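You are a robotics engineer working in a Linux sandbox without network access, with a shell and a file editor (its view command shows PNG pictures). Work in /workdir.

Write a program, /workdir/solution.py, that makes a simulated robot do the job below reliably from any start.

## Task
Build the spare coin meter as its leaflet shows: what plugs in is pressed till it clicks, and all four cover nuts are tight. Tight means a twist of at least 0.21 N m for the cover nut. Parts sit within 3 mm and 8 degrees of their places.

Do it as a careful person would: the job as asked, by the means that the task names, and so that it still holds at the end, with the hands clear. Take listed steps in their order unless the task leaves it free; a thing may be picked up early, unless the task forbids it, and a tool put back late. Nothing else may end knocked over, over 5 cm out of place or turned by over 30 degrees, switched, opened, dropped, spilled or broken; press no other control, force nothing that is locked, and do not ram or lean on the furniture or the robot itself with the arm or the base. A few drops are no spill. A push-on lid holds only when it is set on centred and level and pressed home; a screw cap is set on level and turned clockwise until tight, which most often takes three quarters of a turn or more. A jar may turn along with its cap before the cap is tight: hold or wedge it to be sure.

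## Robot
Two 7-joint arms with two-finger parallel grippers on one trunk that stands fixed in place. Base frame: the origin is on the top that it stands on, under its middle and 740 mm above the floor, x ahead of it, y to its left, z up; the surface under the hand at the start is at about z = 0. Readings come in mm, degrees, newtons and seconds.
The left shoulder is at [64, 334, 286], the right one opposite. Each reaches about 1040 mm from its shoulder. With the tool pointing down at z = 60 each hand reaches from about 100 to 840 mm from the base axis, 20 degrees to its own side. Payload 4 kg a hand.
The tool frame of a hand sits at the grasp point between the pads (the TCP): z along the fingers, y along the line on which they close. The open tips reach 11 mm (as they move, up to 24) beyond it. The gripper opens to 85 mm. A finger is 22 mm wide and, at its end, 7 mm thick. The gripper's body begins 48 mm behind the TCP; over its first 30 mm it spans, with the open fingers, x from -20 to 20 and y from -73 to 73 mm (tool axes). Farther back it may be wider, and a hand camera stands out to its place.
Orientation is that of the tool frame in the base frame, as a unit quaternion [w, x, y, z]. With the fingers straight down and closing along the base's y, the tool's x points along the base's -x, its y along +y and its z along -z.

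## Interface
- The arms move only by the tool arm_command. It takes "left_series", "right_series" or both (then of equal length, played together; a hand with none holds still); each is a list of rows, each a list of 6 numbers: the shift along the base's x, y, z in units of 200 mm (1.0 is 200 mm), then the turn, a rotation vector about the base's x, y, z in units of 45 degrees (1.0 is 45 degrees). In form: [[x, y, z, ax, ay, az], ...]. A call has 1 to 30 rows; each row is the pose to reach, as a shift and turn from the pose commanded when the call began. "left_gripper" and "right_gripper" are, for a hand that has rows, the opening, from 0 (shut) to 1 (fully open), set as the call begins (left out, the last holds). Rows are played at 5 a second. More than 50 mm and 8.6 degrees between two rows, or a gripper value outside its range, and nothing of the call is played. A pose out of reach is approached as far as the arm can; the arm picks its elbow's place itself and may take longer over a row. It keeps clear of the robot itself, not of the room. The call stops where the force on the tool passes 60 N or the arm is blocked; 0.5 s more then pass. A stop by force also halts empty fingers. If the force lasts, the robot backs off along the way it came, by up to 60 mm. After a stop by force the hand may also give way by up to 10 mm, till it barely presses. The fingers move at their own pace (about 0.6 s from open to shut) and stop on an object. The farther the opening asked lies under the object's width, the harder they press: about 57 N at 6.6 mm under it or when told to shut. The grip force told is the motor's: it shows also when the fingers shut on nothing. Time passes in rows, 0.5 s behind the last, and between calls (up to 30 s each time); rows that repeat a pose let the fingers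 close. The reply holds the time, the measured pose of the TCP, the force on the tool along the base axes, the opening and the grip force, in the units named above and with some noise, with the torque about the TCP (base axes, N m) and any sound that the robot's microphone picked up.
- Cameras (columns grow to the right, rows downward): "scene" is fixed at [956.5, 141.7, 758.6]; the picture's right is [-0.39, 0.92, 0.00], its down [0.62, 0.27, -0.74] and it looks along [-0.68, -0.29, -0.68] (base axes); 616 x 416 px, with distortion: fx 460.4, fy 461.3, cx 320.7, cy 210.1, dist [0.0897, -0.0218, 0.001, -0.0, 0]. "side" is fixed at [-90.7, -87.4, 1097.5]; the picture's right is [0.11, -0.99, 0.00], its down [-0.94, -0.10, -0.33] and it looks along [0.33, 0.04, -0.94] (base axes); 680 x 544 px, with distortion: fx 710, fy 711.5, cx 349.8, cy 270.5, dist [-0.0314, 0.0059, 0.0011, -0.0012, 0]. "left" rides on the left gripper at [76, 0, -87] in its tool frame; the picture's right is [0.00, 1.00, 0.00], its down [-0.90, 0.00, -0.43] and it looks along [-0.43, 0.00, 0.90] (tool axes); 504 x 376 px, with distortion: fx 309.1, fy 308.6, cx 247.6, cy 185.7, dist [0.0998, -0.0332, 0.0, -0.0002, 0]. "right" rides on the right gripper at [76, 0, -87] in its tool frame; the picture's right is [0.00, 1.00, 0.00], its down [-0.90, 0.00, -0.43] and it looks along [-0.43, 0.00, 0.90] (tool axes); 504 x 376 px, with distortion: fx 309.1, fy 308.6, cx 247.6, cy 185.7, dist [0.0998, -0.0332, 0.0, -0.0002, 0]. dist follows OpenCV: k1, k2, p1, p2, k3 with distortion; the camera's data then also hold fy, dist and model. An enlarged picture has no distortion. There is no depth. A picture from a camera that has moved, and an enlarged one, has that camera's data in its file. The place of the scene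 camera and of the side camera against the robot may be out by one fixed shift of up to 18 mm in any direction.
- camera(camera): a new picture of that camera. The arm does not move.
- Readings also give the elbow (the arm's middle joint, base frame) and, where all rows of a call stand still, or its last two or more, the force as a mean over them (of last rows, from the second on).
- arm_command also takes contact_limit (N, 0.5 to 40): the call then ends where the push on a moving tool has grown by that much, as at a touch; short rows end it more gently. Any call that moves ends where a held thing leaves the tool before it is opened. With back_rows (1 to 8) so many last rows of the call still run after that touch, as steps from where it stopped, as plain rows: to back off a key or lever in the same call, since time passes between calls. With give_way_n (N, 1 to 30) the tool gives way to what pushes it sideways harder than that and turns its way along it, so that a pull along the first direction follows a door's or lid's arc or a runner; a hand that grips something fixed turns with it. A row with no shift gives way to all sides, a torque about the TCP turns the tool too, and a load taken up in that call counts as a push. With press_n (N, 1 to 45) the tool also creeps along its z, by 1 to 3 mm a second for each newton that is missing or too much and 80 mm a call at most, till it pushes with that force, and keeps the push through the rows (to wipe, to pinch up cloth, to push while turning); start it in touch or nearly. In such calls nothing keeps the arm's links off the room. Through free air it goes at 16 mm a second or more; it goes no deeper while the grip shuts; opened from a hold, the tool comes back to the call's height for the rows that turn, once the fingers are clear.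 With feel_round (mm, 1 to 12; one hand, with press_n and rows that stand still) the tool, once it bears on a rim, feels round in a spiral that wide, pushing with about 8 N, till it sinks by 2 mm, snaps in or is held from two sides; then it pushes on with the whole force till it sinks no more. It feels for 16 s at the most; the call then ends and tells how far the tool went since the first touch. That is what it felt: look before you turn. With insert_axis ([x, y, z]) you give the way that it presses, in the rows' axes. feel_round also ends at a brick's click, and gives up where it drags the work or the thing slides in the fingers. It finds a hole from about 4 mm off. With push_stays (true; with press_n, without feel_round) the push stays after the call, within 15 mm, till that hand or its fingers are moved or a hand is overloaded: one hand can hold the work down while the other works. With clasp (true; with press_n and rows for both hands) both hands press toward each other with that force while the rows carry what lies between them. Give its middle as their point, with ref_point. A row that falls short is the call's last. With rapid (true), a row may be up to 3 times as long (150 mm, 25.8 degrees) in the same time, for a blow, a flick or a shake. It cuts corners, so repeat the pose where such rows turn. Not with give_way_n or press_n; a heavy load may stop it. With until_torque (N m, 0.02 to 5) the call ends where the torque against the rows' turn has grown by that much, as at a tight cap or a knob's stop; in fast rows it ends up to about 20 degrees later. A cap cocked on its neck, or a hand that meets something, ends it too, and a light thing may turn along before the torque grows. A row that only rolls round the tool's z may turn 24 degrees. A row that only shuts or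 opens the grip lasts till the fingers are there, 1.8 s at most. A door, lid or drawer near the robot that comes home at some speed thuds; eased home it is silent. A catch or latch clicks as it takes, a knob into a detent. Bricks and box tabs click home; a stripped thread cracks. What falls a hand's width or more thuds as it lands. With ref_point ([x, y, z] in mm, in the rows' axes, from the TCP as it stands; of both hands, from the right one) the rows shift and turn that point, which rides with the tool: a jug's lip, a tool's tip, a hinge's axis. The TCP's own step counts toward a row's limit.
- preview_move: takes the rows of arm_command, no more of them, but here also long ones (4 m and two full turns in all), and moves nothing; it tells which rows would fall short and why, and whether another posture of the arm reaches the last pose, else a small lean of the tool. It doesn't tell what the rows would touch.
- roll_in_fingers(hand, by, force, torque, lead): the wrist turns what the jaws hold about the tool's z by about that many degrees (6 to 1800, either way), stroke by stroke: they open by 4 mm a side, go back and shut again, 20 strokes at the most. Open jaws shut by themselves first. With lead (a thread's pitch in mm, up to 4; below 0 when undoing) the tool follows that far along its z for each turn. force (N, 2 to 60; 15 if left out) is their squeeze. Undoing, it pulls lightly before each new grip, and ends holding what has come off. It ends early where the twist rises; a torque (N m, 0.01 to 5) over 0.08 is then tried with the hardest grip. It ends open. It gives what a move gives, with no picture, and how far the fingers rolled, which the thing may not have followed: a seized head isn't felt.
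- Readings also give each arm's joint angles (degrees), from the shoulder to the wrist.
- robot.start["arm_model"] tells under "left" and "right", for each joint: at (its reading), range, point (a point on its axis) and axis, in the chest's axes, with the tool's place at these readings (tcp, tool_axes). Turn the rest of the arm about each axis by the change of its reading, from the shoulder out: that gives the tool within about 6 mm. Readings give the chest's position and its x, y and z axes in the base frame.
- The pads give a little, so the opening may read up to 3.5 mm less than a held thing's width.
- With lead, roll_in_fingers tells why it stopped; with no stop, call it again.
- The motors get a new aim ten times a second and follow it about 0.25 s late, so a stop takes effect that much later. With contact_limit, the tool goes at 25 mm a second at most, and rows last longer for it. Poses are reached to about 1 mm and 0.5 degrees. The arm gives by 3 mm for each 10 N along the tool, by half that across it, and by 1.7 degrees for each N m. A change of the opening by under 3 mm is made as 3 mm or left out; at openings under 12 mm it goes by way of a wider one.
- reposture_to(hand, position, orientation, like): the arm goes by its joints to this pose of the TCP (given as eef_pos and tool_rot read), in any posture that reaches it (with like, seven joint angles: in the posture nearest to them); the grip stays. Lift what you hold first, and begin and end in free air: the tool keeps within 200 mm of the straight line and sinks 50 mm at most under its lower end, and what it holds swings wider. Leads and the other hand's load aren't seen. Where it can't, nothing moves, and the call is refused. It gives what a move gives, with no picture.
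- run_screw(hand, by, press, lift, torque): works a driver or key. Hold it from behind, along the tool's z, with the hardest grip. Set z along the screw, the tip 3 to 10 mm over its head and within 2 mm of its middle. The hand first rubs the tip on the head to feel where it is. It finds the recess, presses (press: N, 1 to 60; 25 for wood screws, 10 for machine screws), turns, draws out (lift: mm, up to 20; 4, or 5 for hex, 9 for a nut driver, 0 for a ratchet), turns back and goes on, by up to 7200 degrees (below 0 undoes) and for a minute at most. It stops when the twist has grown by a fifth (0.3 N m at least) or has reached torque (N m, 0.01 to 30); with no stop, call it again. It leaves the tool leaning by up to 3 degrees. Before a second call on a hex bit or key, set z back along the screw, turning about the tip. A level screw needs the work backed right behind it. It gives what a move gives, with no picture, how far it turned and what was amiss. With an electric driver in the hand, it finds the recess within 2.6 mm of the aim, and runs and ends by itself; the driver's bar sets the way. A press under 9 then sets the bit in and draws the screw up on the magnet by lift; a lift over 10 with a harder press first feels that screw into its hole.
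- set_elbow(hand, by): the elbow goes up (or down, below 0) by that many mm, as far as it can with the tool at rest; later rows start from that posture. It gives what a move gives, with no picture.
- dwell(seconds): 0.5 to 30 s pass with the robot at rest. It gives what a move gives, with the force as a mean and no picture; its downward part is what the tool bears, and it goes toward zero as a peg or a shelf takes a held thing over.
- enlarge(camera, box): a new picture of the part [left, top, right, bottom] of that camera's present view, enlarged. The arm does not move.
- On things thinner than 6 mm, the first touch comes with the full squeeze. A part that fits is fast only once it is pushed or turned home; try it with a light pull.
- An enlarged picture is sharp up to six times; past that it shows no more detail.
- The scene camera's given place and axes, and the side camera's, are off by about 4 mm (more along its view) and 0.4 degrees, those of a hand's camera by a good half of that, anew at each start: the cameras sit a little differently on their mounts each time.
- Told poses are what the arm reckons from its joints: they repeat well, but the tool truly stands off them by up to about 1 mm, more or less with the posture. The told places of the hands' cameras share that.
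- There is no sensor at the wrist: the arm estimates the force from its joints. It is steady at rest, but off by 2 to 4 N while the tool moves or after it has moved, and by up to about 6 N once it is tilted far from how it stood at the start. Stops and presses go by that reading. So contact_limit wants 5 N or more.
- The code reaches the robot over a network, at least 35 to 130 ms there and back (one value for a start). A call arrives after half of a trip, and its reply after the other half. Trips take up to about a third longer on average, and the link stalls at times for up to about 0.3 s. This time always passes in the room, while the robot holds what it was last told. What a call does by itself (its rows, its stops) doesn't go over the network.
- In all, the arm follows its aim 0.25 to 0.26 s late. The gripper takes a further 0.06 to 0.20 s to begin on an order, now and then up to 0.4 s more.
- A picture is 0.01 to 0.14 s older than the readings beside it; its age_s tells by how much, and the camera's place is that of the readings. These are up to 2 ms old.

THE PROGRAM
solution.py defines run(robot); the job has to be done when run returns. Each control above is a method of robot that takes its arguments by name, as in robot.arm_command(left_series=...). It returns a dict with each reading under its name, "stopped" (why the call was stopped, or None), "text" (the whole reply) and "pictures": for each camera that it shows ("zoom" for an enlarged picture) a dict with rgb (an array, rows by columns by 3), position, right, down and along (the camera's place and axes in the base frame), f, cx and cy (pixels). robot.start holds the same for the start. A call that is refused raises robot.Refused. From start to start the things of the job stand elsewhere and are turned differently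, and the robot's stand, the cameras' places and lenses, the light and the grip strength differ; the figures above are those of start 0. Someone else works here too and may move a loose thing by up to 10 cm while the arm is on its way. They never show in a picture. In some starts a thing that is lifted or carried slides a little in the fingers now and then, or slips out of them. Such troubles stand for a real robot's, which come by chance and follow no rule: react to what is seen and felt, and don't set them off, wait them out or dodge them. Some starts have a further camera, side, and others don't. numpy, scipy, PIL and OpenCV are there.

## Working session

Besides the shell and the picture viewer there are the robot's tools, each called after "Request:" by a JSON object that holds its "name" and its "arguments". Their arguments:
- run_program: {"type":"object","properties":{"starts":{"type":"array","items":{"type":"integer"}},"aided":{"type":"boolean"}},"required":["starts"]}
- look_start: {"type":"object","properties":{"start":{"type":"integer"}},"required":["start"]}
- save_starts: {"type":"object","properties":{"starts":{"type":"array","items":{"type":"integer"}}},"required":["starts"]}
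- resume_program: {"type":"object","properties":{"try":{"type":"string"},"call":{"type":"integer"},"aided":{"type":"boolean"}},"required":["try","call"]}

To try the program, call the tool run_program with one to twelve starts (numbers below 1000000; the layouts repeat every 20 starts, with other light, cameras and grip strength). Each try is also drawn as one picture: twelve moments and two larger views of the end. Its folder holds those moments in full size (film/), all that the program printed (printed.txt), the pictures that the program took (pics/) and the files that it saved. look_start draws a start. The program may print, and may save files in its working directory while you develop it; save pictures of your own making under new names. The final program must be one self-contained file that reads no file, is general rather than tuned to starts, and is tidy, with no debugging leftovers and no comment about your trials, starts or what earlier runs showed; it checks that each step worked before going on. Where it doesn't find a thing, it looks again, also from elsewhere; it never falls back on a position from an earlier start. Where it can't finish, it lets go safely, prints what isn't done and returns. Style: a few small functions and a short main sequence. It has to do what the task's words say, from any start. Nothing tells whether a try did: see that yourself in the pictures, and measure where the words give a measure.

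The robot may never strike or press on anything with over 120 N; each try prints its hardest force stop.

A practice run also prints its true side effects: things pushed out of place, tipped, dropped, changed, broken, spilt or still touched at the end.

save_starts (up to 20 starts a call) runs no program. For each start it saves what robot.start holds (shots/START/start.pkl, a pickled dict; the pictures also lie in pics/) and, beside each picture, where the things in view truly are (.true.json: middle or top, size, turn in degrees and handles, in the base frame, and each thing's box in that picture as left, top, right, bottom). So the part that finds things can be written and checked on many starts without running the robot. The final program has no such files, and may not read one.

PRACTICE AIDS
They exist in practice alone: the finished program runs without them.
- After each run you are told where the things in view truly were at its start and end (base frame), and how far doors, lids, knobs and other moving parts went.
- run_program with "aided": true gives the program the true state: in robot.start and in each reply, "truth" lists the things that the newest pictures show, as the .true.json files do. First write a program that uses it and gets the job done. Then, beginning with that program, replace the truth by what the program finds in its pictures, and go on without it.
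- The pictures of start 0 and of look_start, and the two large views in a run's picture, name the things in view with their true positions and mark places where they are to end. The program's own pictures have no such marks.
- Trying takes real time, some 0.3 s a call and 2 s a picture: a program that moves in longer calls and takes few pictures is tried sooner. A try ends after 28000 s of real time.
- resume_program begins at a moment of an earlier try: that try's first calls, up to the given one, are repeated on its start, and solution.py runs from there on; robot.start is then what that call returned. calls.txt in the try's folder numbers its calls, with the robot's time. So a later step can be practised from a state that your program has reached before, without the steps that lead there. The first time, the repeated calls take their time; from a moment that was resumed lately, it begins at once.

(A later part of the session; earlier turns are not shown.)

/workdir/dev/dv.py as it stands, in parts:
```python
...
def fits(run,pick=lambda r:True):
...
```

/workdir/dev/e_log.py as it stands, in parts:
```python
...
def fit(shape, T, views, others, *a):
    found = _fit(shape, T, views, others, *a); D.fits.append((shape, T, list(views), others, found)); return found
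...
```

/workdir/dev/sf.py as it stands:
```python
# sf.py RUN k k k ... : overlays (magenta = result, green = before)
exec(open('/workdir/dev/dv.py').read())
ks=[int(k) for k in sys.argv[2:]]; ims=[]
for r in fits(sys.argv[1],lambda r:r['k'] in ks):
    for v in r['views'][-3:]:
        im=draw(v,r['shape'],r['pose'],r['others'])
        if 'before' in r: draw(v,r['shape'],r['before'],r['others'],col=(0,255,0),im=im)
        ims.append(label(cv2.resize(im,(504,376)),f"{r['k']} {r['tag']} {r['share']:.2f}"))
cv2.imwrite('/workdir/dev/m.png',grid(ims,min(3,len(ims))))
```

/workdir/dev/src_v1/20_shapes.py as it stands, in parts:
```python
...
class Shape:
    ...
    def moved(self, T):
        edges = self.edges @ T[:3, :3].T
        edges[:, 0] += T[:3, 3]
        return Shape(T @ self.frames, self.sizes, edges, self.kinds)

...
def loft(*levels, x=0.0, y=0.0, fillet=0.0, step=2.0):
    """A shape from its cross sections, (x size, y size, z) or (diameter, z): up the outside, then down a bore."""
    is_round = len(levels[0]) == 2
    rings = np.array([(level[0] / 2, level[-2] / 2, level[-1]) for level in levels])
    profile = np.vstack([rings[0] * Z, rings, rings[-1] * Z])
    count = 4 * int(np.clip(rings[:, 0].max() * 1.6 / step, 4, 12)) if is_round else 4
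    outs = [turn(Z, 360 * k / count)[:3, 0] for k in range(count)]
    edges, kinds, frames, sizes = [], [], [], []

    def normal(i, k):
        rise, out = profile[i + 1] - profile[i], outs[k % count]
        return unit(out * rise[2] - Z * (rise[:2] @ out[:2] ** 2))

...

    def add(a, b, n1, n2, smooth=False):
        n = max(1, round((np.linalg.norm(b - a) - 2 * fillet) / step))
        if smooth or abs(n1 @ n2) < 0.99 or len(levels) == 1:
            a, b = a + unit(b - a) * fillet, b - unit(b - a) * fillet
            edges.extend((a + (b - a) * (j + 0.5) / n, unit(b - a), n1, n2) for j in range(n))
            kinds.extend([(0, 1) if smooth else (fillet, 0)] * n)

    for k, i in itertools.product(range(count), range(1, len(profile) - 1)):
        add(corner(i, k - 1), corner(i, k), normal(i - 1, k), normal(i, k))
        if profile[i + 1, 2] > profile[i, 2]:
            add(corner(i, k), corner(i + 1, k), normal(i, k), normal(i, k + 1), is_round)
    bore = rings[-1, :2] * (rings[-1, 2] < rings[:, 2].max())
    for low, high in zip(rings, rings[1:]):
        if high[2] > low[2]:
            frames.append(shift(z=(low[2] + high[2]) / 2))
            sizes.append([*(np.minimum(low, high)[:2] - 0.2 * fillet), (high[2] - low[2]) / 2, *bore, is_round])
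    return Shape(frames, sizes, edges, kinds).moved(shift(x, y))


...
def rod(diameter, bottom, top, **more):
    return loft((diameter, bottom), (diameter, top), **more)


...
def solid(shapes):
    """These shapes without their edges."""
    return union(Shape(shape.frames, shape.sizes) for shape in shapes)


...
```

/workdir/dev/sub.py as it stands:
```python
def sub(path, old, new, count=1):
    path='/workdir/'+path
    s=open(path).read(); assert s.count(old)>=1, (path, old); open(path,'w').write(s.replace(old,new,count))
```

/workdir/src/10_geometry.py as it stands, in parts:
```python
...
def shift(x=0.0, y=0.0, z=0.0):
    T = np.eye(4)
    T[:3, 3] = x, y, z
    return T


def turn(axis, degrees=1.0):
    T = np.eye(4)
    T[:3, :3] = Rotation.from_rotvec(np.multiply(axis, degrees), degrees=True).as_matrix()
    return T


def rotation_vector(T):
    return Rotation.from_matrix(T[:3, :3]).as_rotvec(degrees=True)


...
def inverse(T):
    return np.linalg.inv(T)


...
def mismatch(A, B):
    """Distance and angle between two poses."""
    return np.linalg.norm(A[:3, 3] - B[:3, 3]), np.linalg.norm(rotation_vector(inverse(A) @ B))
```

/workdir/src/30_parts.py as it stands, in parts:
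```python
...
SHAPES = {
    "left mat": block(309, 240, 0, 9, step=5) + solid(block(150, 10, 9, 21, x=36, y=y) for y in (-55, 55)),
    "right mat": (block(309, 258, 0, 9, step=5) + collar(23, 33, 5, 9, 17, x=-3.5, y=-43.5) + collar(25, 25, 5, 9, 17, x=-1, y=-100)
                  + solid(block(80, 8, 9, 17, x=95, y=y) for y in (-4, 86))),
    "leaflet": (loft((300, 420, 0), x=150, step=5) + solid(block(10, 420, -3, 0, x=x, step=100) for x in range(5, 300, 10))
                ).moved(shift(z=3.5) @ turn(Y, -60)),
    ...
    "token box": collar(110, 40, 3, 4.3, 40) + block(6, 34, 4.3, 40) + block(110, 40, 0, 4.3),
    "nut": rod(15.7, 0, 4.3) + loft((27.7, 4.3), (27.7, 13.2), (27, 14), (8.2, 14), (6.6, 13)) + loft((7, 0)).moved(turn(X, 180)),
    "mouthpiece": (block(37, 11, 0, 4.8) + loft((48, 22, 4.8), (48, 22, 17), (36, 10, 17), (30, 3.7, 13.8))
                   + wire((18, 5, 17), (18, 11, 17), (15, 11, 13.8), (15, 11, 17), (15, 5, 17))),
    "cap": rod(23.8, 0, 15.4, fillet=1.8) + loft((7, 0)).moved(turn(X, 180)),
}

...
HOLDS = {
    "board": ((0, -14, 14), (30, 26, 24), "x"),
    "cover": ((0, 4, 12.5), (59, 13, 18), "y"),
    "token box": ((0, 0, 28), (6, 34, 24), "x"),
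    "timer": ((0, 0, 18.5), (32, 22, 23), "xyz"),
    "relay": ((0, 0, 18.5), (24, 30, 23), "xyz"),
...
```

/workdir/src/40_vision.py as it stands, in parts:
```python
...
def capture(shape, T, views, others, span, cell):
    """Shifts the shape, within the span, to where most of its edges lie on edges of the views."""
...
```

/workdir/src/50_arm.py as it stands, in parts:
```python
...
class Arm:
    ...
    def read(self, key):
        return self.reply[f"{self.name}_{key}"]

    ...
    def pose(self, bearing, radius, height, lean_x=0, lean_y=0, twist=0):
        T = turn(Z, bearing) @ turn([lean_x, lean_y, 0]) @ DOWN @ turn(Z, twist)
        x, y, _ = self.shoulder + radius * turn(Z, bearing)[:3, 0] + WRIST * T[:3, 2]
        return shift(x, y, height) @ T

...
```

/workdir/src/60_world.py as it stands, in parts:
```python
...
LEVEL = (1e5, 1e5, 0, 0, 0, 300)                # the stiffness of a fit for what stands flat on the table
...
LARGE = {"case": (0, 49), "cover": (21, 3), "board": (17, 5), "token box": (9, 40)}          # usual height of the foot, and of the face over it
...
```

View /workdir/dev/m.png

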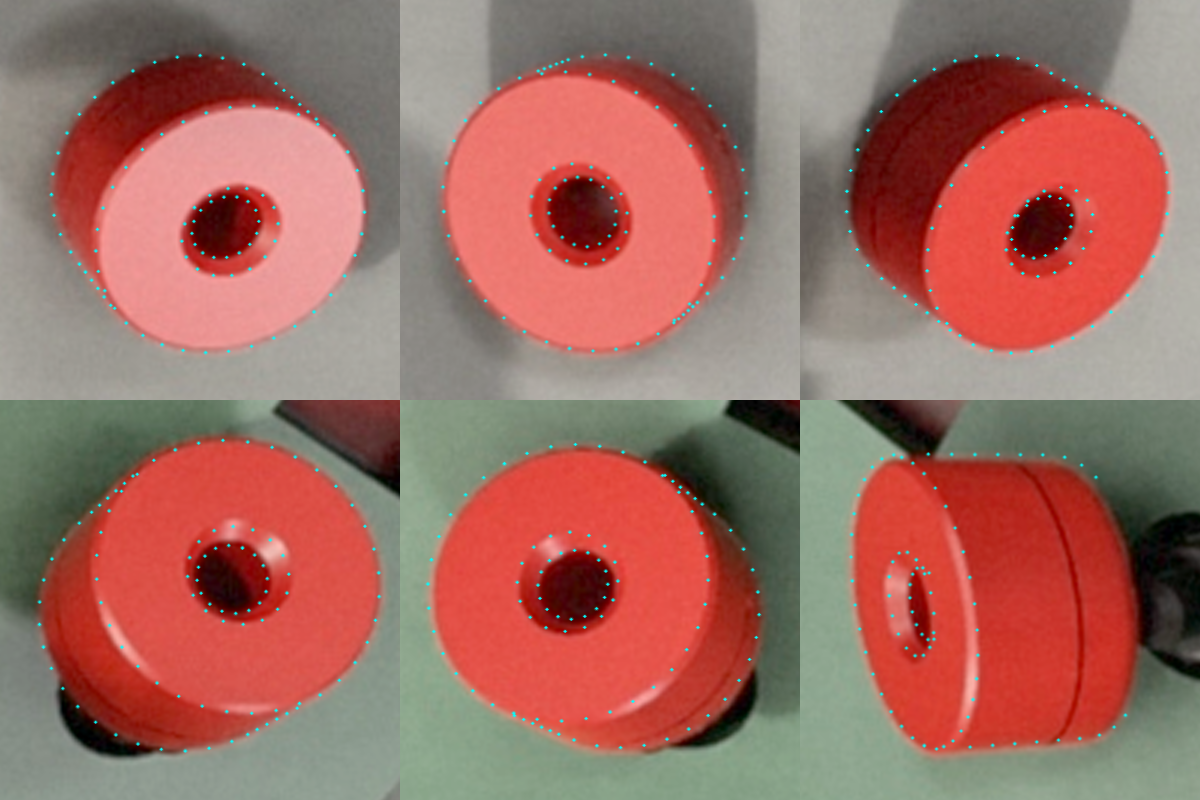

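```bash
cd /workdir && cat > /tmp/ed.py <<'E'
exec(open('/workdir/dev/sub.py').read())
f='src/20_shapes.py'
sub(f,'''up the outside, then down a bore."""
    is_round = len(levels[0]) == 2
''','''up the outside, then down a bore."""
    is_round, fillets = len(levels[0]) == 2, np.broadcast_to(fillet, len(levels))
''')
sub(f,'def add(a, b, n1, n2, smooth=False):','def add(a, b, n1, n2, fillet, smooth=False):')
sub(f,'normal(i - 1, k), normal(i, k))','normal(i - 1, k), normal(i, k), fillets[i - 1])')
sub(f,'normal(i, k + 1), is_round)','normal(i, k + 1), fillets[i - 1], is_round)')
sub(f,'- 0.2 * fillet), (high','- 0.2 * fillets.max()), (high')
f='src/30_parts.py'
sub(f,'''    "nut": rod(15.7, 0, 4.3) + loft((27.7, 4.3), (27.7, 13.2), (27, 14), (8.2, 14), (6.6, 13)) + loft((7, 0)).moved(turn(X, 180)),
''','''    "nut": (loft((15.7, -4.3), (15.7, 0), (8.2, 0), (6.4, -1)).moved(turn(X, 180))
            + loft((27.7, 4.3), (27.7, 13.2), (27, 14), (8.2, 14), (6.6, 13))),
''')
sub(f,'''    "cap": rod(23.8, 0, 15.4, fillet=1.8) + loft((7, 0)).moved(turn(X, 180)),
''','''    "cap": (loft((23.8, -15.4), (23.8, 0), (8.6, 0), (6.5, -1.2), fillet=(1.8, 0.6, 0, 0)).moved(turn(X, 180))
            + solid([rod(20, 10, 15.4)])),
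''')
E
python3 /tmp/ed.py; cat > dev/q9.py <<'E'
exec(open('/workdir/dev/dv.py').read())
recs=[r for run in ('029_start4','029_start7','025_start0','025_start12') for r in fits(run,lambda r:r['tag'].split()[0] in('identify','examine') and r['tag'].split()[-1] in HOLDS and r['tag'].split()[-1] not in LARGE)]
for r in sorted(recs,key=lambda r:r['tag'].split()[-1]):
    kind=r['tag'].split()[-1]; shape=SHAPES[kind]
    if kind=='nut' and r['share']>.5 and r['pose'][2,2]>0: continue
    body=shift(*HOLDS[kind][0]); res=[]
    for a in (0,180):
        T=r['pose']@body@turn(X,a)@inverse(body)
        res.append(fit(shape,capture(shape,T,r['views'],r['others'],(4,4,4),1),r['views'],r['others'],(2,1.2,.8)))
    print(r['run'][4:],r['k'],kind,f"{r['pose'][2,2]:.1f}",' '.join(f'{f.share:.2f}/{f.count}/{(f.share-.3)*f.count:.0f}' for f in res))
E
python3 dev/q9.py
```

```text
start4 8 cap 1.0 0.58/163/46 0.34/367/15
start4 150 cap 1.0 0.70/166/67 0.39/369/35
start4 152 cap 1.0 0.54/176/43 0.76/373/170
start4 158 cap 0.8 0.55/173/43 0.59/356/103
start4 164 cap 1.0 0.13/96/-17 0.17/226/-30
start4 165 cap 0.0 0.44/213/29 0.33/255/8
start4 167 cap 1.0 0.63/139/46 0.31/335/2
start7 9 cap 1.0 0.44/166/23 0.26/361/-14
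start7 122 cap 1.0 0.70/170/68 0.36/373/21
start7 124 cap 1.0 0.47/160/28 0.26/365/-13
start7 127 cap 1.0 0.60/124/37 0.29/349/-2
start0 8 cap 1.0 0.55/169/43 0.31/370/5
start0 47 cap 1.0 0.59/161/47 0.35/370/18
start0 148 cap 1.0 0.75/156/71 0.37/372/28
start0 150 cap 1.0 0.70/120/48 0.35/322/17
start12 8 cap 1.0 0.60/124/37 0.33/346/11
start12 154 cap 1.0 0.76/124/57 0.41/350/38
start4 18 chute 1.0 0.60/846/254 0.44/645/87
start4 80 chute 0.0 0.58/483/137 0.45/623/92
start4 81 chute 0.0 0.60/552/168 0.41/581/66
start4 84 chute 0.0 0.63/628/209 0.46/708/115
start4 85 chute 0.0 0.52/644/144 0.37/731/55
start4 87 chute 1.0 0.53/838/191 0.41/608/70
start7 19 chute 1.0 0.56/883/226 0.40/629/66
start0 16 chute 1.0 0.71/876/362 0.49/624/117
start0 55 chute 1.0 0.63/879/287 0.49/646/125
start12 17 chute 1.0 0.54/822/198 0.39/596/56
start4 16 display 0.1 0.59/628/182 0.39/604/57
start4 46 display -0.0 0.68/643/244 0.35/616/34
start4 49 display -0.0 0.68/636/241 0.40/637/64
start4 51 display 1.0 0.66/536/191 0.36/787/44
start7 16 display 0.0 0.60/676/202 0.35/686/37
start7 45 display 1.0 0.56/571/148 0.36/801/49
start0 15 display 0.0 0.65/669/234 0.36/650/38
start0 54 display 0.0 0.53/692/160 0.38/629/51
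start0 63 display 0.0 0.60/561/169 0.49/607/114
start0 66 display 1.0 0.70/581/231 0.41/835/94
start0 67 display 1.0 0.70/571/230 0.42/822/100
start12 15 display -0.0 0.68/661/254 0.43/665/84
start12 47 display 0.0 0.57/689/185 0.38/680/54
start12 49 display 0.0 0.77/625/294 0.41/661/70
start12 51 display 1.0 0.69/587/227 0.35/826/44
start4 19 fuse -0.0 0.49/246/47 0.35/260/12
start4 56 fuse -0.0 0.61/266/82 0.43/238/30
start4 58 fuse 0.0 0.61/226/69 0.43/254/33
start4 59 fuse -0.0 0.61/235/73 0.48/239/42
start4 61 fuse 1.0 0.76/179/83 0.46/303/49
start7 20 fuse -0.0 0.47/239/40 0.38/245/19
start7 51 fuse 1.0 0.74/182/80 0.45/306/47
start0 19 fuse -0.0 0.54/221/53 0.43/219/29
start0 57 fuse -0.0 0.65/218/76 0.49/227/44
start0 74 fuse -0.0 0.63/228/76 0.44/259/37
start0 75 fuse -0.0 0.51/235/49 0.41/239/26
start0 78 fuse 1.0 0.87/169/96 0.51/293/61
start0 79 fuse 1.0 0.65/178/62 0.41/297/32
start12 60 fuse -0.0 0.42/251/30 0.36/231/14
start12 61 fuse -0.0 0.58/252/70 0.42/269/32
start12 64 fuse 0.0 0.44/260/36 0.34/221/10
start12 67 fuse -0.0 0.52/232/50 0.37/252/18
start12 68 fuse 0.0 0.65/218/75 0.42/266/32
start12 71 fuse 1.0 0.84/171/93 0.51/308/66
start4 17 mouthpiece 1.0 0.56/652/171 0.40/625/63
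start4 144 mouthpiece 1.0 0.70/632/253 0.49/600/117
start7 17 mouthpiece 0.9 0.43/641/83 0.34/589/23
start7 117 mouthpiece 1.0 0.62/655/206 0.41/627/71
start0 18 mouthpiece 0.9 0.60/661/202 0.46/602/97
start0 56 mouthpiece 0.9 0.70/660/266 0.50/602/121
start0 140 mouthpiece 0.9 0.55/646/164 0.49/576/107
start0 142 mouthpiece 1.0 0.80/643/320 0.52/570/127
start0 143 mouthpiece 1.0 0.66/656/238 0.46/625/99
start12 16 mouthpiece 1.0 0.40/652/65 0.33/623/19
start12 135 mouthpiece 1.0 0.70/657/260 0.49/627/118
start12 136 mouthpiece 1.0 0.42/654/78 0.37/623/43
start12 137 mouthpiece 1.0 0.78/652/315 0.54/617/146
start12 143 mouthpiece 1.0 0.73/586/250 0.44/537/73
start12 149 mouthpiece 1.0 0.68/590/224 0.43/541/72
start4 131 nut 0.8 0.46/491/79 0.54/455/111
start7 84 nut -1.0 0.59/479/138 0.47/538/93
start7 92 nut -1.0 0.48/481/88 0.36/536/34
start7 94 nut 1.0 0.43/532/72 0.55/465/116
start4 15 relay 1.0 0.74/416/183 0.53/570/131
start7 15 relay -1.0 0.56/606/155 0.39/487/42
start7 37 relay -0.0 0.53/478/110 0.25/452/-23
start7 39 relay 1.0 0.54/462/111 0.41/587/67
start0 13 relay 0.0 0.70/539/218 0.45/488/75
start0 35 relay -0.0 0.64/512/173 0.40/489/50
start0 37 relay -0.0 0.02/460/-129 0.01/484/-138
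start0 38 relay 0.0 0.57/531/145 0.38/553/47
start0 40 relay 1.0 0.80/429/213 0.48/545/98
start0 42 relay 1.0 0.77/426/202 0.54/599/143
start0 53 relay 1.0 0.73/451/193 0.41/610/65
start12 11 relay -0.0 0.61/528/164 0.49/459/87
start12 39 relay 0.0 0.68/517/199 0.48/491/90
start12 42 relay 1.0 0.84/429/232 0.55/599/150
start4 13 sensor 0.0 0.56/407/104 0.30/383/-1
start4 68 sensor 1.0 0.65/383/133 0.43/462/60
start7 14 sensor 0.0 0.68/380/145 0.31/381/3
start7 57 sensor 1.0 0.57/398/106 0.33/480/14
start0 14 sensor 0.0 0.62/428/138 0.36/402/24
start0 52 sensor -0.0 0.71/369/153 0.33/379/12
start0 86 sensor 1.0 0.67/367/136 0.41/427/48
start12 14 sensor -0.0 0.70/384/152 0.41/375/42
start12 78 sensor -0.0 0.60/450/135 0.37/449/32
start12 80 sensor 1.0 0.68/407/155 0.31/444/2
start4 7 timer 1.0 0.65/435/150 0.49/604/113
start4 34 timer 1.0 0.66/404/145 0.44/561/76
start7 7 timer 1.0 0.53/457/105 0.37/604/41
start7 29 timer 1.0 0.72/433/181 0.52/609/131
start0 7 timer 0.5 0.77/489/228 0.48/505/89
start0 29 timer 1.0 0.73/467/200 0.46/581/94
start12 7 timer 0.0 0.68/467/180 0.47/462/80
start12 32 timer 0.0 0.58/512/142 0.39/518/46
start12 34 timer 1.0 0.69/430/169 0.40/544/55
```

```bash
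cd /workdir && grep -ah "PRESS" runs/02[59]_*/printed.txt | sed 's/^\[[^]]*\]//' | sort -k2,2 -s | cut -c1-130 | awk '{print}' | head -90; grep -ah "examine case" runs/02[59]_*/printed.txt | cut -c1-170
```

```text
 PRESS board feel 0 proud 0.0 [-0.2 -0.2  0. ] [-0.2  1.4  0.7] 
 PRESS board feel 0 proud 1.2 [ 0.  -0.2  1.2] [ 0.4 -1.3 -0.4] 
 PRESS board feel 0 proud 0.3 [-0.5  0.1  0.3] [-0.6 -0.1 -0. ] 
 PRESS board feel 0 proud 1.8 [-0.4 -0.1  1.8] [0.  1.  0.6] 
 PRESS cap feel 0 proud -8.6 [ 0.2 -0.7 -8.6] [-0.1 -0.   0.6] heard: snap
 PRESS cap feel 0 proud -5.1 [ 0.6 -0.5 -5.1] [0.4 1.3 1.4] heard: snap
 PRESS cap feel 0 proud -1.6 [ 3.8 -8.5 -1.6] [-0.5  2.4 -0.9] 
 PRESS cap feel 0 proud -1.8 [-0.1  1.9 -1.8] [ 1.1 -0.4 -0. ] 
 PRESS cap feel 0 proud -6.8 [ 0.3 -0.5 -6.8] [0.5 0.1 0.3] heard: snap
 PRESS cap feel 0 proud -3.6 [-0.  -0.7 -3.6] [-0.7  0.3  1.3] heard: snap
 PRESS chute feel 0 proud 1.3 [-0.4  0.1  1.3] [-0.2  0.   0.1] 
 PRESS chute feel 0 proud -1.0 [ 0.2 -0.8 -1. ] [0.  0.4 0.7] 
 PRESS chute feel 0 proud 0.8 [0.3 0.1 0.8] [ 0.1 -0.   0. ] 
 PRESS chute feel 0 proud -0.2 [ 0.2  0.9 -0.2] [0.9 0.9 0.5] 
 PRESS cover feel 0 proud 0.5 [ 0.1 -0.5  0.5] [-0.1 -0.   0.2] 
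 PRESS cover feel 0 proud 1.1 [-0.8  0.7  1.1] [-0. -0.  0.] 
 PRESS cover feel 0 proud -0.1 [ 0.1 -0.8 -0.1] [-0.2 -0.1  0.2] 
 PRESS cover feel 0 proud 0.0 [-0.1  0.4  0. ] [-0.1 -0.1 -0.2] 
 PRESS display feel 0 proud -1.9 [-0.2  1.4 -1.9] [-0.8  0.3  0.1] heard: snap
 PRESS display feel 0 proud -1.1 [ 0.6  0.1 -1.1] [-0.2 -0.3  0.3] heard: snap
 PRESS display feel 0 proud -0.3 [-0.1  1.2 -0.3] [ 0.2 -0.4 -0.1] heard: snap
 PRESS display feel 0 proud -2.3 [-0.1 -0.1 -2.3] [0.1 0.9 0.3] heard: snap
 PRESS fuse feel 0 proud -5.7 [ 0.7 -0.3 -5.7] [ 0.6  1.  -0.5] heard: snap
 PRESS fuse feel 0 proud -6.4 [-0.1  1.2 -6.4] [-0.2 -0.7 -0. ] heard: snap
 PRESS fuse feel 0 proud -4.1 [-0.2 -0.6 -4.1] [ 0.2  1.  -0.4] heard: snap
 PRESS fuse feel 0 proud -4.7 [ 0.4  0.5 -4.7] [ 0.3 -0.1  1. ] heard: snap
 PRESS mouthpiece feel 0 proud -3.6 [ 0.   0.8 -3.6] [-1.  -0.4  0.7] heard: snap
 PRESS mouthpiece feel 0 proud -0.9 [ 0.4  1.2 -0.9] [-0.5 -1.3  0.2] 
 PRESS mouthpiece feel 0 proud 0.6 [0.4 0.  0.6] [ 0. -0.  0.] 
 PRESS mouthpiece feel 0 proud -8.0 [ 1.4  0.6 -8. ] [ 1.3 -1.   0.5] heard: snap
 PRESS mouthpiece feel 0 proud 0.5 [-1.7  0.8  0.5] [-0.9  0.1  0.2] 
 PRESS mouthpiece feel 0 proud -0.5 [-0.9  0.6 -0.5] [0.2 0.  0.4] heard: snap
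 PRESS nut feel 0 proud 5.6 [ 0.3 -0.6  5.6] [-1.   0.1 -0.4] 
 PRESS nut feel 0 proud 5.1 [ 1.  -0.7  5.1] [ 0.1 -0.1  0.1] 
 PRESS nut feel 0 proud 4.8 [0.8 0.7 4.8] [ 0.4  0.3 -0.1] 
 PRESS nut feel 0 proud 6.1 [0.9 0.1 6.1] [ 0.  -0.   0.1] 
 PRESS nut feel 0 proud 6.6 [ 0.7 -0.7  6.6] [ 0.6  0.2 -0.1] 
 PRESS nut feel 0 proud 3.4 [-0.2 -0.8  3.4] [-0.2  1.   1.9] 
 PRESS nut feel 0 proud 5.1 [ 0.1 -1.3  5.1] [-0.4  0.9  0.5] 
 PRESS nut feel 0 proud 4.6 [ 0.9 -0.8  4.6] [-0.3  0.1  0.2] 
 PRESS nut feel 0 proud 4.9 [-0.1 -0.7  4.9] [-0.8 -0.4 -0.3] 
 PRESS nut feel 0 proud 6.0 [0.1 0.6 6. ] [ 0.   0.1 -0.1] 
 PRESS nut feel 0 proud -3.4 [ 0.7 -0.8 -3.4] [-2.4 -0.5  1.6] 
 PRESS nut feel 0 proud 5.6 [0.3 0.3 5.6] [ 0.2 -0.1  0.9] 
 PRESS nut feel 0 proud 4.6 [-0.   0.2  4.6] [ 2.1 -0.1  0.4] 
 PRESS nut feel 0 proud -4.0 [-0.  1. -4.] [-0.5 -0.6  0.5] 
 PRESS nut feel 0 proud 5.9 [0.6 0.1 5.9] [ 0.3 -0.3  0.3] 
 PRESS nut feel 0 proud 5.3 [0.5 1.  5.3] [-0.2  1.3  0.9] 
 PRESS relay feel 0 proud -0.8 [ 0.2  0.2 -0.8] [-0.  -0.7 -0.3] heard: snap
 PRESS relay feel 0 proud -1.0 [-0.2  1.7 -1. ] [0.8 0.8 0.6] heard: snap
 PRESS relay feel 0 proud -1.1 [ 0.1 -1.3 -1.1] [ 0.4 -0.3  0.1] heard: snap
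 PRESS relay feel 0 proud 0.1 [-0.2 -0.2  0.1] [ 1.2 -0.1  0.1] heard: snap
 PRESS sensor feel 0 proud 0.5 [0.2 0.2 0.5] [ 0.1 -0.1  0.1] heard: snap
 PRESS sensor feel 0 proud -1.8 [-0.3 -0.3 -1.8] [-0.2  0.1  0.2] heard: snap
 PRESS sensor feel 0 proud 0.4 [ 0.2 -0.2  0.4] [ 0.2 -0.5  0. ] heard: snap
 PRESS sensor feel 0 proud -0.6 [ 0.4  0.3 -0.6] [ 0.4  0.4 -0.1] heard: snap
 PRESS timer feel 0 proud -0.8 [-0.7  0.  -0.8] [ 0.9 -0.5  0.4] heard: snap
 PRESS timer feel 0 proud -2.1 [-0.4 -0.3 -2.1] [0.7 0.3 0.6] heard: snap
 PRESS timer feel 0 proud -1.6 [-0.5  0.2 -1.6] [-0.7 -0.2 -0.3] heard: snap
 PRESS timer feel 0 proud -1.5 [ 0.2 -0.1 -1.5] [-1.2 -0.1  0.4] heard: snap
 PRESS token box feel 0 proud 0.1 [-0.1  0.5  0.1] [-0.3 -1.1  0. ] 
 PRESS token box feel 0 proud -0.8 [ 0.7  0.6 -0.8] [0.5 0.1 0.3] 
 PRESS token box feel 0 proud -0.9 [ 0.5  0.1 -0.9] [ 0.1 -0.1  0.2] 
 PRESS token box feel 0 proud -0.2 [ 0.  -1.1 -0.2] [ 0.  -0.3 -0.2] 
[   414 c271 r445] examine case right [-0.6 -0.3 -1.4] [ 0.1 -0.1 -0.1] err [ 0.5  0.7 -2.1] tilt 0/0 yaw -88.8/-89.0 #21 share 0.57 n 4407 v3
[  1157 c775 r1303] examine case right [-0.3 -0.2 -0.9] [ 0.1 -0.  -0.2] err [ 0.3  0.1 -1.4] tilt 0/0 yaw -88.8/-89.0 #58 share 0.49 n 7820 v3
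[  1245 c829 r1407] examine case left [ 0.3 -0.  -0.3] [ 0.2 -0.   0.1] err [ 0.2 -0.6 -1.5] tilt 0/0 yaw -88.7/-89.0 #64 share 0.50 n 7783 v3
[  1387 c916 r1563] examine case right [ 0.6  1.4 -0.1] [-0.4 -0.2  0.1] err [ 0.4  0.5 -2.3] tilt 0/0 yaw -88.6/-89.0 #72 share 0.53 n 7806 v3
[  1469 c972 r1646] examine case left [ 0.1 -0.4  0.4] [0.3 0.1 0. ] err [ 0.5  0.  -1.9] tilt 0/0 yaw -88.6/-89.0 #76 share 0.52 n 7900 v3
[  1604 c1059 r1799] examine case right [ 0.8  0.3 -0. ] [-0.4  0.  -0.1] err [ 0.5  0.6 -2.5] tilt 0/0 yaw -88.7/-89.0 #84 share 0.52 n 7524 v3
[  1806 c1209 r2041] examine case left [-0.4 -0.2  0.1] [0.2 0.  0.1] err [ 0.2 -0.2 -1.5] tilt 0/0 yaw -88.5/-89.0 #105 share 0.48 n 9537 v3
[  1882 c1267 r2141] examine case right [-0.3  0.6  1.2] [-0.   0.2 -0.1] err [-0.4  1.  -1.3] tilt 0/0 yaw -88.7/-89.0 #113 share 0.59 n 2356 v3
[  2013 c1346 r2353] examine case left [0.3 0.8 0.8] [1.5 0.2 0.1] err [-0.2  0.5 -0.4] tilt 2/0 yaw -88.6/-89.0 #125 share 0.43 n 3099 v3
[  2415 c1600 r2852] examine case right [1.  0.5 2.6] [-1.5 -0.  -0.2] err [0.3 0.6 2.5] tilt 0/0 yaw -88.8/-89.0 #151 share 0.42 n 4458 v3
[   519 c324 r570] examine case right [-0.2 -0.3 -1.4] [-0.4  0.   0. ] err [ 0.4 -0.8 -2.2] tilt 0/0 yaw -179.3/-179.0 #24 share 0.64 n 4463 v3
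[   736 c464 r816] examine case left [-0.3  0.2  1. ] [ 0.2  0.  -0.1] err [-0.2 -0.7 -0.7] tilt 0/0 yaw -179.4/-179.0 #40 share 0.62 n 7820 v3
[   947 c604 r1068] examine case right [ 0.  -0.3 -1.4] [-0.3  0.   0.1] err [-0.3 -1.  -2.4] tilt 1/0 yaw -179.3/-179.0 #52 share 0.52 n 7782 v3
[  1153 c769 r1320] examine case left [ 0.6 -0.2  1.6] [ 0.4 -0.  -0.1] err [ 0.  -0.5 -0.8] tilt 0/0 yaw -179.4/-179.0 #62 share 0.61 n 7583 v3
[  1219 c812 r1387] examine case right [ 0.4 -0.2 -1.2] [ 0.1 -0.  -0.1] err [ 0.4 -0.7 -2. ] tilt 0/0 yaw -179.5/-179.0 #65 share 0.51 n 7865 v3
[  1306 c870 r1474] examine case left [-0.5  0.1  1.1] [-0.1  0.   0. ] err [-0.  -0.6 -0.8] tilt 0/0 yaw -179.5/-179.0 #69 share 0.57 n 7876 v3
[  1407 c939 r1588] examine case right [ 1.   0.1 -0.6] [-0.  -0.1 -0.1] err [ 0.6 -0.5 -1.8] tilt 0/0 yaw -179.5/-179.0 #76 share 0.50 n 7647 v3
[  1634 c1115 r1857] examine case left [-0.2 -0.1  0.5] [-0.   0.2 -0. ] err [ 0.2 -0.3 -1.3] tilt 0/0 yaw -179.5/-179.0 #99 share 0.58 n 9204 v3
[  1786 c1229 r2067] examine case right [1.6 0.6 1.7] [ 0.9 -0.8 -0. ] err [0.3 1.2 0.1] tilt 1/0 yaw -179.6/-179.0 #114 share 0.56 n 2643 v3
[  1846 c1271 r2168] examine case left [-0.8 -1.3  1.7] [-0.9 -0.6 -0. ] err [0.2 0.5 1.8] tilt 1/0 yaw -179.6/-179.0 #120 share 0.51 n 3087 v3
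[   354 c262 r324] examine case right [0. 0. 0.] [ 0.  0. -0.] err [ 1.2  1.8 -0.7] tilt 0/0 yaw 87.1/87.0 #21 share 0.33 n 4475 v3
[   442 c348 r391] examine case right [0. 0. 0.] [-0.  0.  0.] err [ 1.   2.4 -0.8] tilt 0/0 yaw 87.1/87.0 #24 share 0.36 n 4497 v3
[   530 c434 r462] examine case right [-2.1 -1.3 -2.1] [ 0.   0.  -0.1] err [-0.9  1.1 -2.9] tilt 0/0 yaw 86.9/87.0 #27 share 0.40 n 4478 v3
[   615 c492 r546] examine case left [0.7 0.6 0.4] [-0.   0.   0.5] err [ 0.6  0.1 -1.4] tilt 0/0 yaw 87.4/87.0 #35 share 0.57 n 7693 v3
[   670 c530 r597] examine case right [-0.9  0.8 -2. ] [ 0.   0.  -0.5] err [-0.7  1.2 -3.3] tilt 0/0 yaw 86.9/87.0 #40 share 0.43 n 7755 v3
[   818 c654 r737] examine case left [ 1.  -1.   0.4] [0.  0.  0.6] err [ 0.6 -0.1 -1.3] tilt 0/0 yaw 87.5/87.0 #47 share 0.52 n 7895 v3
[  1140 c865 r1053] examine case right [-0.2 -0.3 -1.2] [ 0.  -0.  -0.6] err [-0.5  1.1 -3.3] tilt 0/0 yaw 86.9/87.0 #66 share 0.45 n 7724 v3
[  1570 c1166 r1524] examine case left [0.7 0.  1. ] [-0.  -0.   0.5] err [ 0.5  0.5 -2.2] tilt 0/0 yaw 87.4/87.0 #82 share 0.53 n 8019 v3
[  1770 c1311 r1732] examine case right [-0.8  0.7 -1. ] [ 0.  -0.  -0.5] err [-0.2  1.2 -3.2] tilt 0/0 yaw 86.9/87.0 #88 share 0.45 n 7993 v3
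[  1997 c1493 r1983] examine case left [ 0.4 -0.7  0.5] [-0.  -0.   0.5] err [ 1.1  0.5 -1.2] tilt 0/0 yaw 87.4/87.0 #106 share 0.48 n 9668 v3
[  2161 c1607 r2165] examine case right [-0.8  0.5 -2. ] [ 0.  -0.  -0.1] err [-0.3  0.8 -2.6] tilt 0/0 yaw 87.3/87.0 #121 share 0.48 n 2821 v3
[  2224 c1649 r2270] examine case left [0.7 0.2 1.3] [-0.   0.   0.3] err [ 1.2 -0.3 -1.2] tilt 0/0 yaw 87.6/87.0 #127 share 0.60 n 3220 v3
[   359 c276 r333] examine case right [-0.8 -1.  -0.8] [ 0.  -0.  -0.2] err [-1.   1.4 -1.3] tilt 0/0 yaw -84.6/-85.0 #22 share 0.50 n 4515 v3
[   443 c334 r410] examine case left [ 0.9  0.3 -1.4] [-0.  -0.   0.1] err [ 0.1  0.8 -2.3] tilt 0/0 yaw -84.5/-85.0 #30 share 0.46 n 7741 v3
[   502 c375 r470] examine case right [-1.  -0.2 -0.5] [-0. -0. -0.] err [-1.4  1.  -2.4] tilt 0/0 yaw -84.5/-85.0 #35 share 0.42 n 7850 v3
[  1063 c830 r1025] examine case left [ 0.7 -0.6 -1.9] [ 0.  -0.  -0.2] err [ 0.9  0.1 -2.8] tilt 0/0 yaw -84.7/-85.0 #76 share 0.45 n 9568 v3
[  1219 c975 r1200] examine case right [-1.6  1.2  0.7] [ 0.  -0.  -0.3] err [-1.   1.1 -1.1] tilt 0/0 yaw -85.0/-85.0 #86 share 0.47 n 2353 v3
[  1435 c1141 r1490] examine case left [ 1.1 -0.2 -1.1] [-0. -0.  0.] err [-0.4 -0.8 -2. ] tilt 0/0 yaw -84.9/-85.0 #100 share 0.47 n 3292 v3
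[  1609 c1266 r1705] examine case right [-1.2  1.4  0.1] [0.  0.  0.3] err [-0.7  1.2 -1.4] tilt 0/0 yaw -84.7/-85.0 #115 share 0.42 n 4099 v3
[  1768 c1407 r1901] examine case left [-0.2 -0.1 -0.5] [-0.  -0.  -0.1] err [-0.6 -0.6 -1.9] tilt 0/0 yaw -84.8/-85.0 #123 share 0.42 n 4660 v3
[  1812 c1438 r1944] examine case right [0.3 1.3 0.5] [-0.   0.   0.2] err [-0.3  0.7 -1.4] tilt 0/0 yaw -84.6/-85.0 #125 share 0.42 n 4604 v3
```

```bash
cd /workdir && python3 dev/sf.py 029_start4 21 24 27
```

```text
(no output)
```

View /workdir/dev/m.png

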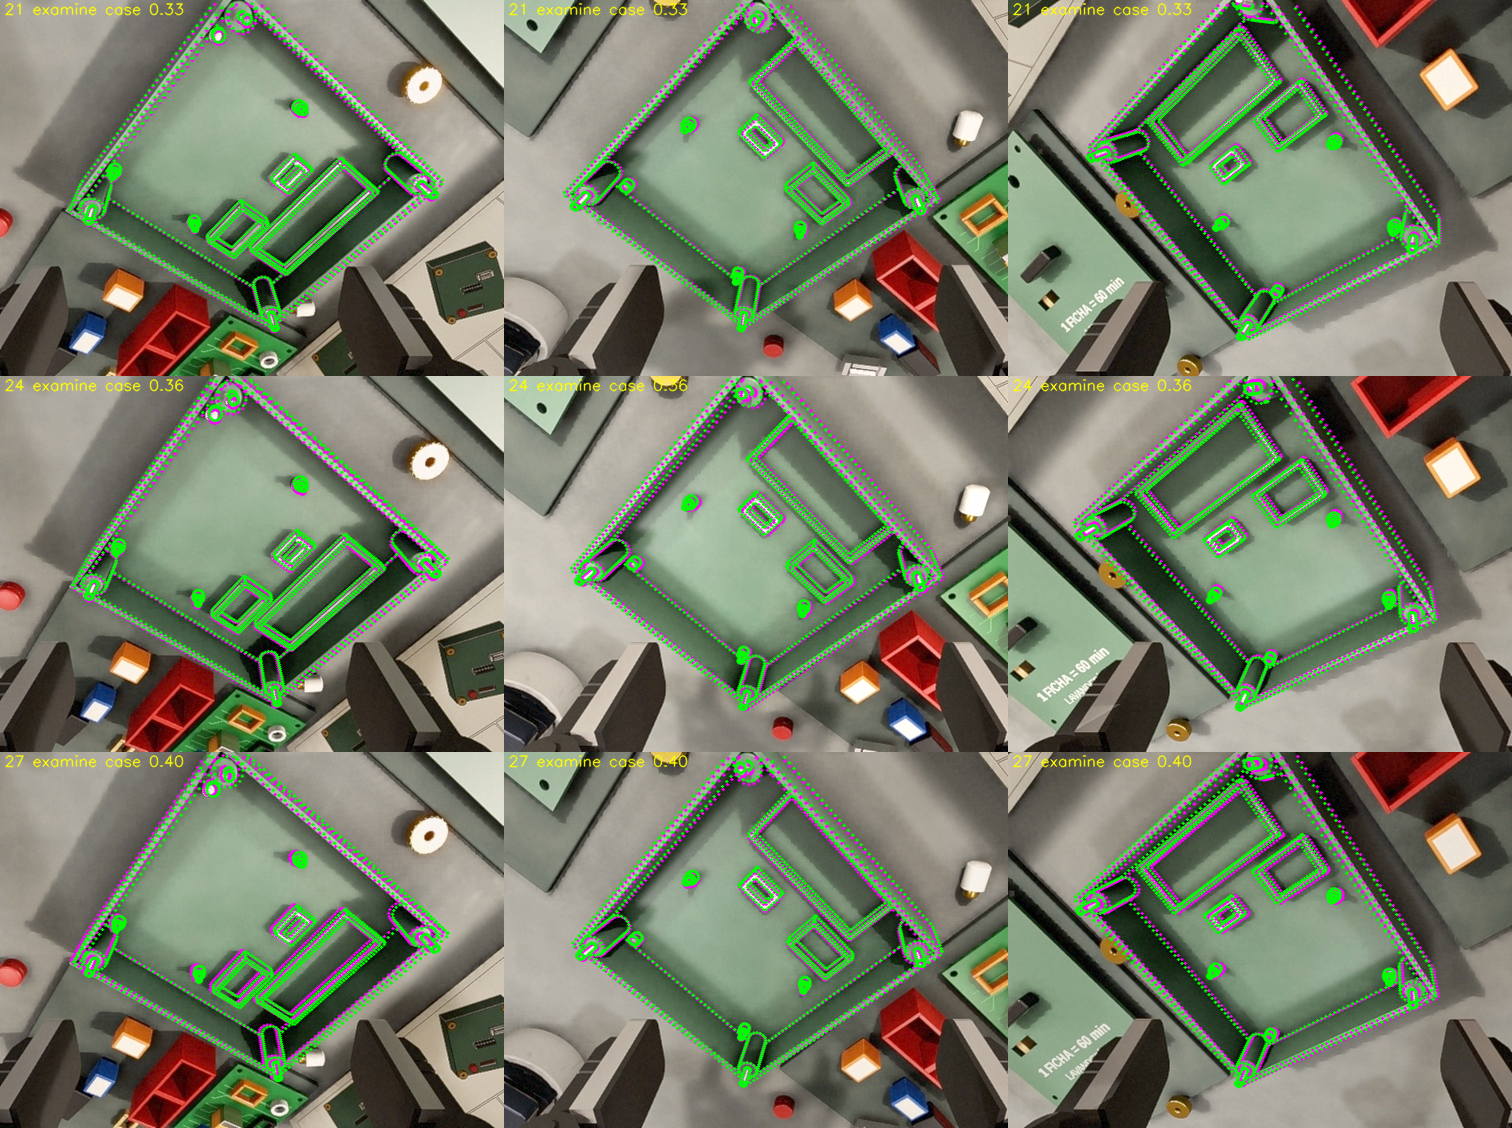

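```bash
cd /workdir && cat > dev/q11.py <<'E'
exec(open('/workdir/dev/dv.py').read())
recs=[r for run in ('029_start4','029_start7','025_start0','025_start12') for r in fits(run,lambda r:r['tag'].startswith('examine') and r['tag'][8:] in LARGE)]
g=np.random.default_rng(0); seen=collections.Counter()
for r in sorted(recs,key=lambda r:r['tag']):
    kind=r['tag'][8:]; shape=r['shape']; v,o=r['views'],r['others']; m=kind=='case'
    key=(r['run'],kind,len(shape.edges)>6000,len(shape.edges)>0 and r['count']<3500 and m); seen[key]+=1
    if seen[key]>1: continue
    def go(T):
        T=capture(shape,T,v,o,(12,12,0 if m else 6),1.5)
        return fit(shape,T,v,o,(3,2,1.2,.8),np.multiply(LEVEL,.1*m))
    P=r['pose']
    true=go(P); free=fit(shape,capture(shape,P,v,o,(4,4,4),1),v,o,(3,2,1.2,.8))
    wrong=[go(P@shift(*d)) for d in ((18,0,0),(0,18,0),(40,10,0),(-30,70,0))]+[go(P@turn(Z,a)) for a in (8,90,180)]
    print(r['run'][4:],r['k'],kind,f"{r['share']:.2f} again {true.share:.2f} free {free.share:.2f}",(free.pose-P)[:3,3],rotation_vector(free.pose@inverse(P)),'|',' '.join(f'{f.share:.2f}'+'*'*(mismatch(f.pose,P)[0]<3 and mismatch(f.pose,P)[1]<2) for f in wrong),flush=True)
E
timeout 570 python3 dev/q11.py
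```

```text
Traceback (most recent call last):
  File "/workdir/dev/q11.py", line 14, in <module>
    print(r['run'][4:],r['k'],kind,f"{r['share']:.2f} again {true.share:.2f} free {free.share:.2f}",(free.pose-P)[:3,3],rotation_vector(free.pose@inverse(P)),'|',' '.join(f'{f.share:.2f}'+'*'*(mismatch(f.pose,P)[0]<3 and mismatch(f.pose,P)[1]<2) for f in wrong),flush=True)
                                                                                                                                                                  ~~~~~~~~^^^^^^^^^^^^^^^^^^^^^^^^^^^^^^^^^^^^^^^^^^^^^^^^^^^^^^^^^^^^^^^^^^^^^^^^^^^^^^^^^^^^^^^^^^^
  File "/workdir/dev/q11.py", line 14, in <genexpr>
    print(r['run'][4:],r['k'],kind,f"{r['share']:.2f} again {true.share:.2f} free {free.share:.2f}",(free.pose-P)[:3,3],rotation_vector(free.pose@inverse(P)),'|',' '.join(f'{f.share:.2f}'+'*'*(mismatch(f.pose,P)[0]<3 and mismatch(f.pose,P)[1]<2) for f in wrong),flush=True)
                                                                                                                                                                                            ~~~^^~~~~~~~~~~~~~~~~~~~~~~~~~~~~~~~~~~~~~~~~~~~~~~~~~~~~
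TypeError: can't multiply sequence by non-int of type 'numpy.bool'
```

```bash
cd /workdir && sed -i "s/'\*'\*(mismatch/'*'*bool(mismatch/" dev/q11.py && timeout 570 python3 dev/q11.py
```

```text
start4 20 board 0.46 again 0.45 free 0.51 [0.79 0.4  1.93] [ 0.39 -0.42 -0.21] | 0.28 0.27 0.17 0.12 0.15 0.14 0.16
start7 21 board 0.46 again 0.46 free 0.46 [-0.01  0.02  0.01] [ 0.03 -0.01 -0.01] | 0.22 0.21 0.13 0.10 0.17 0.11 0.16
start0 20 board 0.55 again 0.54 free 0.54 [ 0.02 -0.    0.02] [ 0.01  0.   -0.  ] | 0.27 0.27 0.15 0.09 0.17 0.14 0.19
start12 23 board 0.64 again 0.63 free 0.63 [-0.01 -0.   -0.02] [ 0.01 -0.    0.01] | 0.28 0.28 0.17 0.09 0.18 0.12 0.21
start4 21 case 0.33 again 0.31 free 0.42 [-2.76  0.63 -1.99] [0.34 0.27 0.04] | 0.21 0.30 0.13 0.08 0.16 0.15 0.19
start4 40 case 0.43 again 0.44 free 0.42 [ 0.44 -0.11 -0.64] [-0.1   0.01 -0.07] | 0.24 0.27 0.17 0.09 0.16 0.14 0.21
start4 121 case 0.48 again 0.50 free 0.51 [-0.02 -0.06 -0.58] [ 0.04 -0.01 -0.06] | 0.26 0.21 0.16 0.06 0.11 0.12 0.25
start7 22 case 0.50 again 0.50 free 0.50 [-0.01  0.06 -0.12] [ 0.06 -0.01  0.01] | 0.34 0.30 0.21 0.07 0.17 0.18 0.27
start7 35 case 0.42 again 0.42 free 0.44 [-0.35  0.44  0.96] [-0.07  0.42 -0.14] | 0.29 0.27 0.19 0.10 0.16 0.14 0.20
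start7 86 case 0.47 again 0.47 free 0.47 [ 0.02 -0.03  0.21] [ 0.04 -0.03 -0.01] | 0.30 0.20 0.22 0.06 0.13 0.17 0.30
start0 21 case 0.57 again 0.57 free 0.57 [-0.  0.  0.] [0. 0. 0.] | 0.38 0.35 0.21 0.09 0.18 0.20 0.32
start0 58 case 0.49 again 0.49 free 0.49 [-0.   -0.01 -0.01] [-0.01  0.   -0.  ] | 0.29 0.29 0.17 0.11 0.18 0.15 0.23
start0 113 case 0.59 again 0.59 free 0.59 [ 0.03  0.01 -0.04] [ 0.01 -0.03 -0.  ] | 0.33 0.29 0.22 0.08 0.15 0.20 0.38
start12 24 case 0.64 again 0.63 free 0.63 [-0.  0.  0.] [ 0. -0. -0.] | 0.36 0.35 0.22 0.10 0.18 0.22 0.35
start12 40 case 0.62 again 0.61 free 0.61 [-0.01 -0.   -0.  ] [-0.    0.01  0.  ] | 0.37 0.34 0.23 0.11 0.17 0.19 0.27
start12 114 case 0.56 again 0.55 free 0.55 [-0.05  0.05  0.04] [0.05 0.03 0.01] | 0.27 0.23 0.16 0.08 0.14 0.19 0.27
start4 105 cover 0.85 again 0.85 free 0.85 [-0. -0.  0.] [-0. -0.  0.] | 0.50 0.26 0.28 0.10 0.15 0.28 0.50
start7 75 cover 0.70 again 0.70 free 0.70 [ 0.  0. -0.] [-0.  0. -0.] | 0.39 0.27 0.23 0.08 0.15 0.24 0.38
start0 104 cover 0.75 again 0.75 free 0.75 [ 0.   -0.    0.01] [ 0. -0. -0.] | 0.43 0.27 0.26 0.11 0.18 0.29 0.47
start12 98 cover 0.88 again 0.88 free 0.88 [-0. -0. -0.] [-0.  0.  0.] | 0.48 0.26 0.31 0.09 0.15 0.28 0.54
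start4 95 token box 0.54 again 0.54 free 0.54 [-0.04 -0.01 -0.  ] [-0.01  0.05  0.01] | 0.41 0.19 0.34 0.15 0.21 0.05 0.54
start7 68 token box 0.39 again 0.41 free 0.41 [0.05 0.14 0.19] [ 0.16  0.02 -0.01] | 0.33 0.18 0.28 0.21 0.17 0.08 0.41
start0 97 token box 0.56 again 0.56 free 0.56 [-0.   -0.   -0.01] [ 0.    0.   -0.01] | 0.36 0.24 0.31 0.09 0.20 0.07 0.56
start12 91 token box 0.55 again 0.54 free 0.54 [ 0.03 -0.01  0.01] [-0.01 -0.05 -0.  ] | 0.38 0.23 0.34 0.10 0.17 0.09 0.54
```

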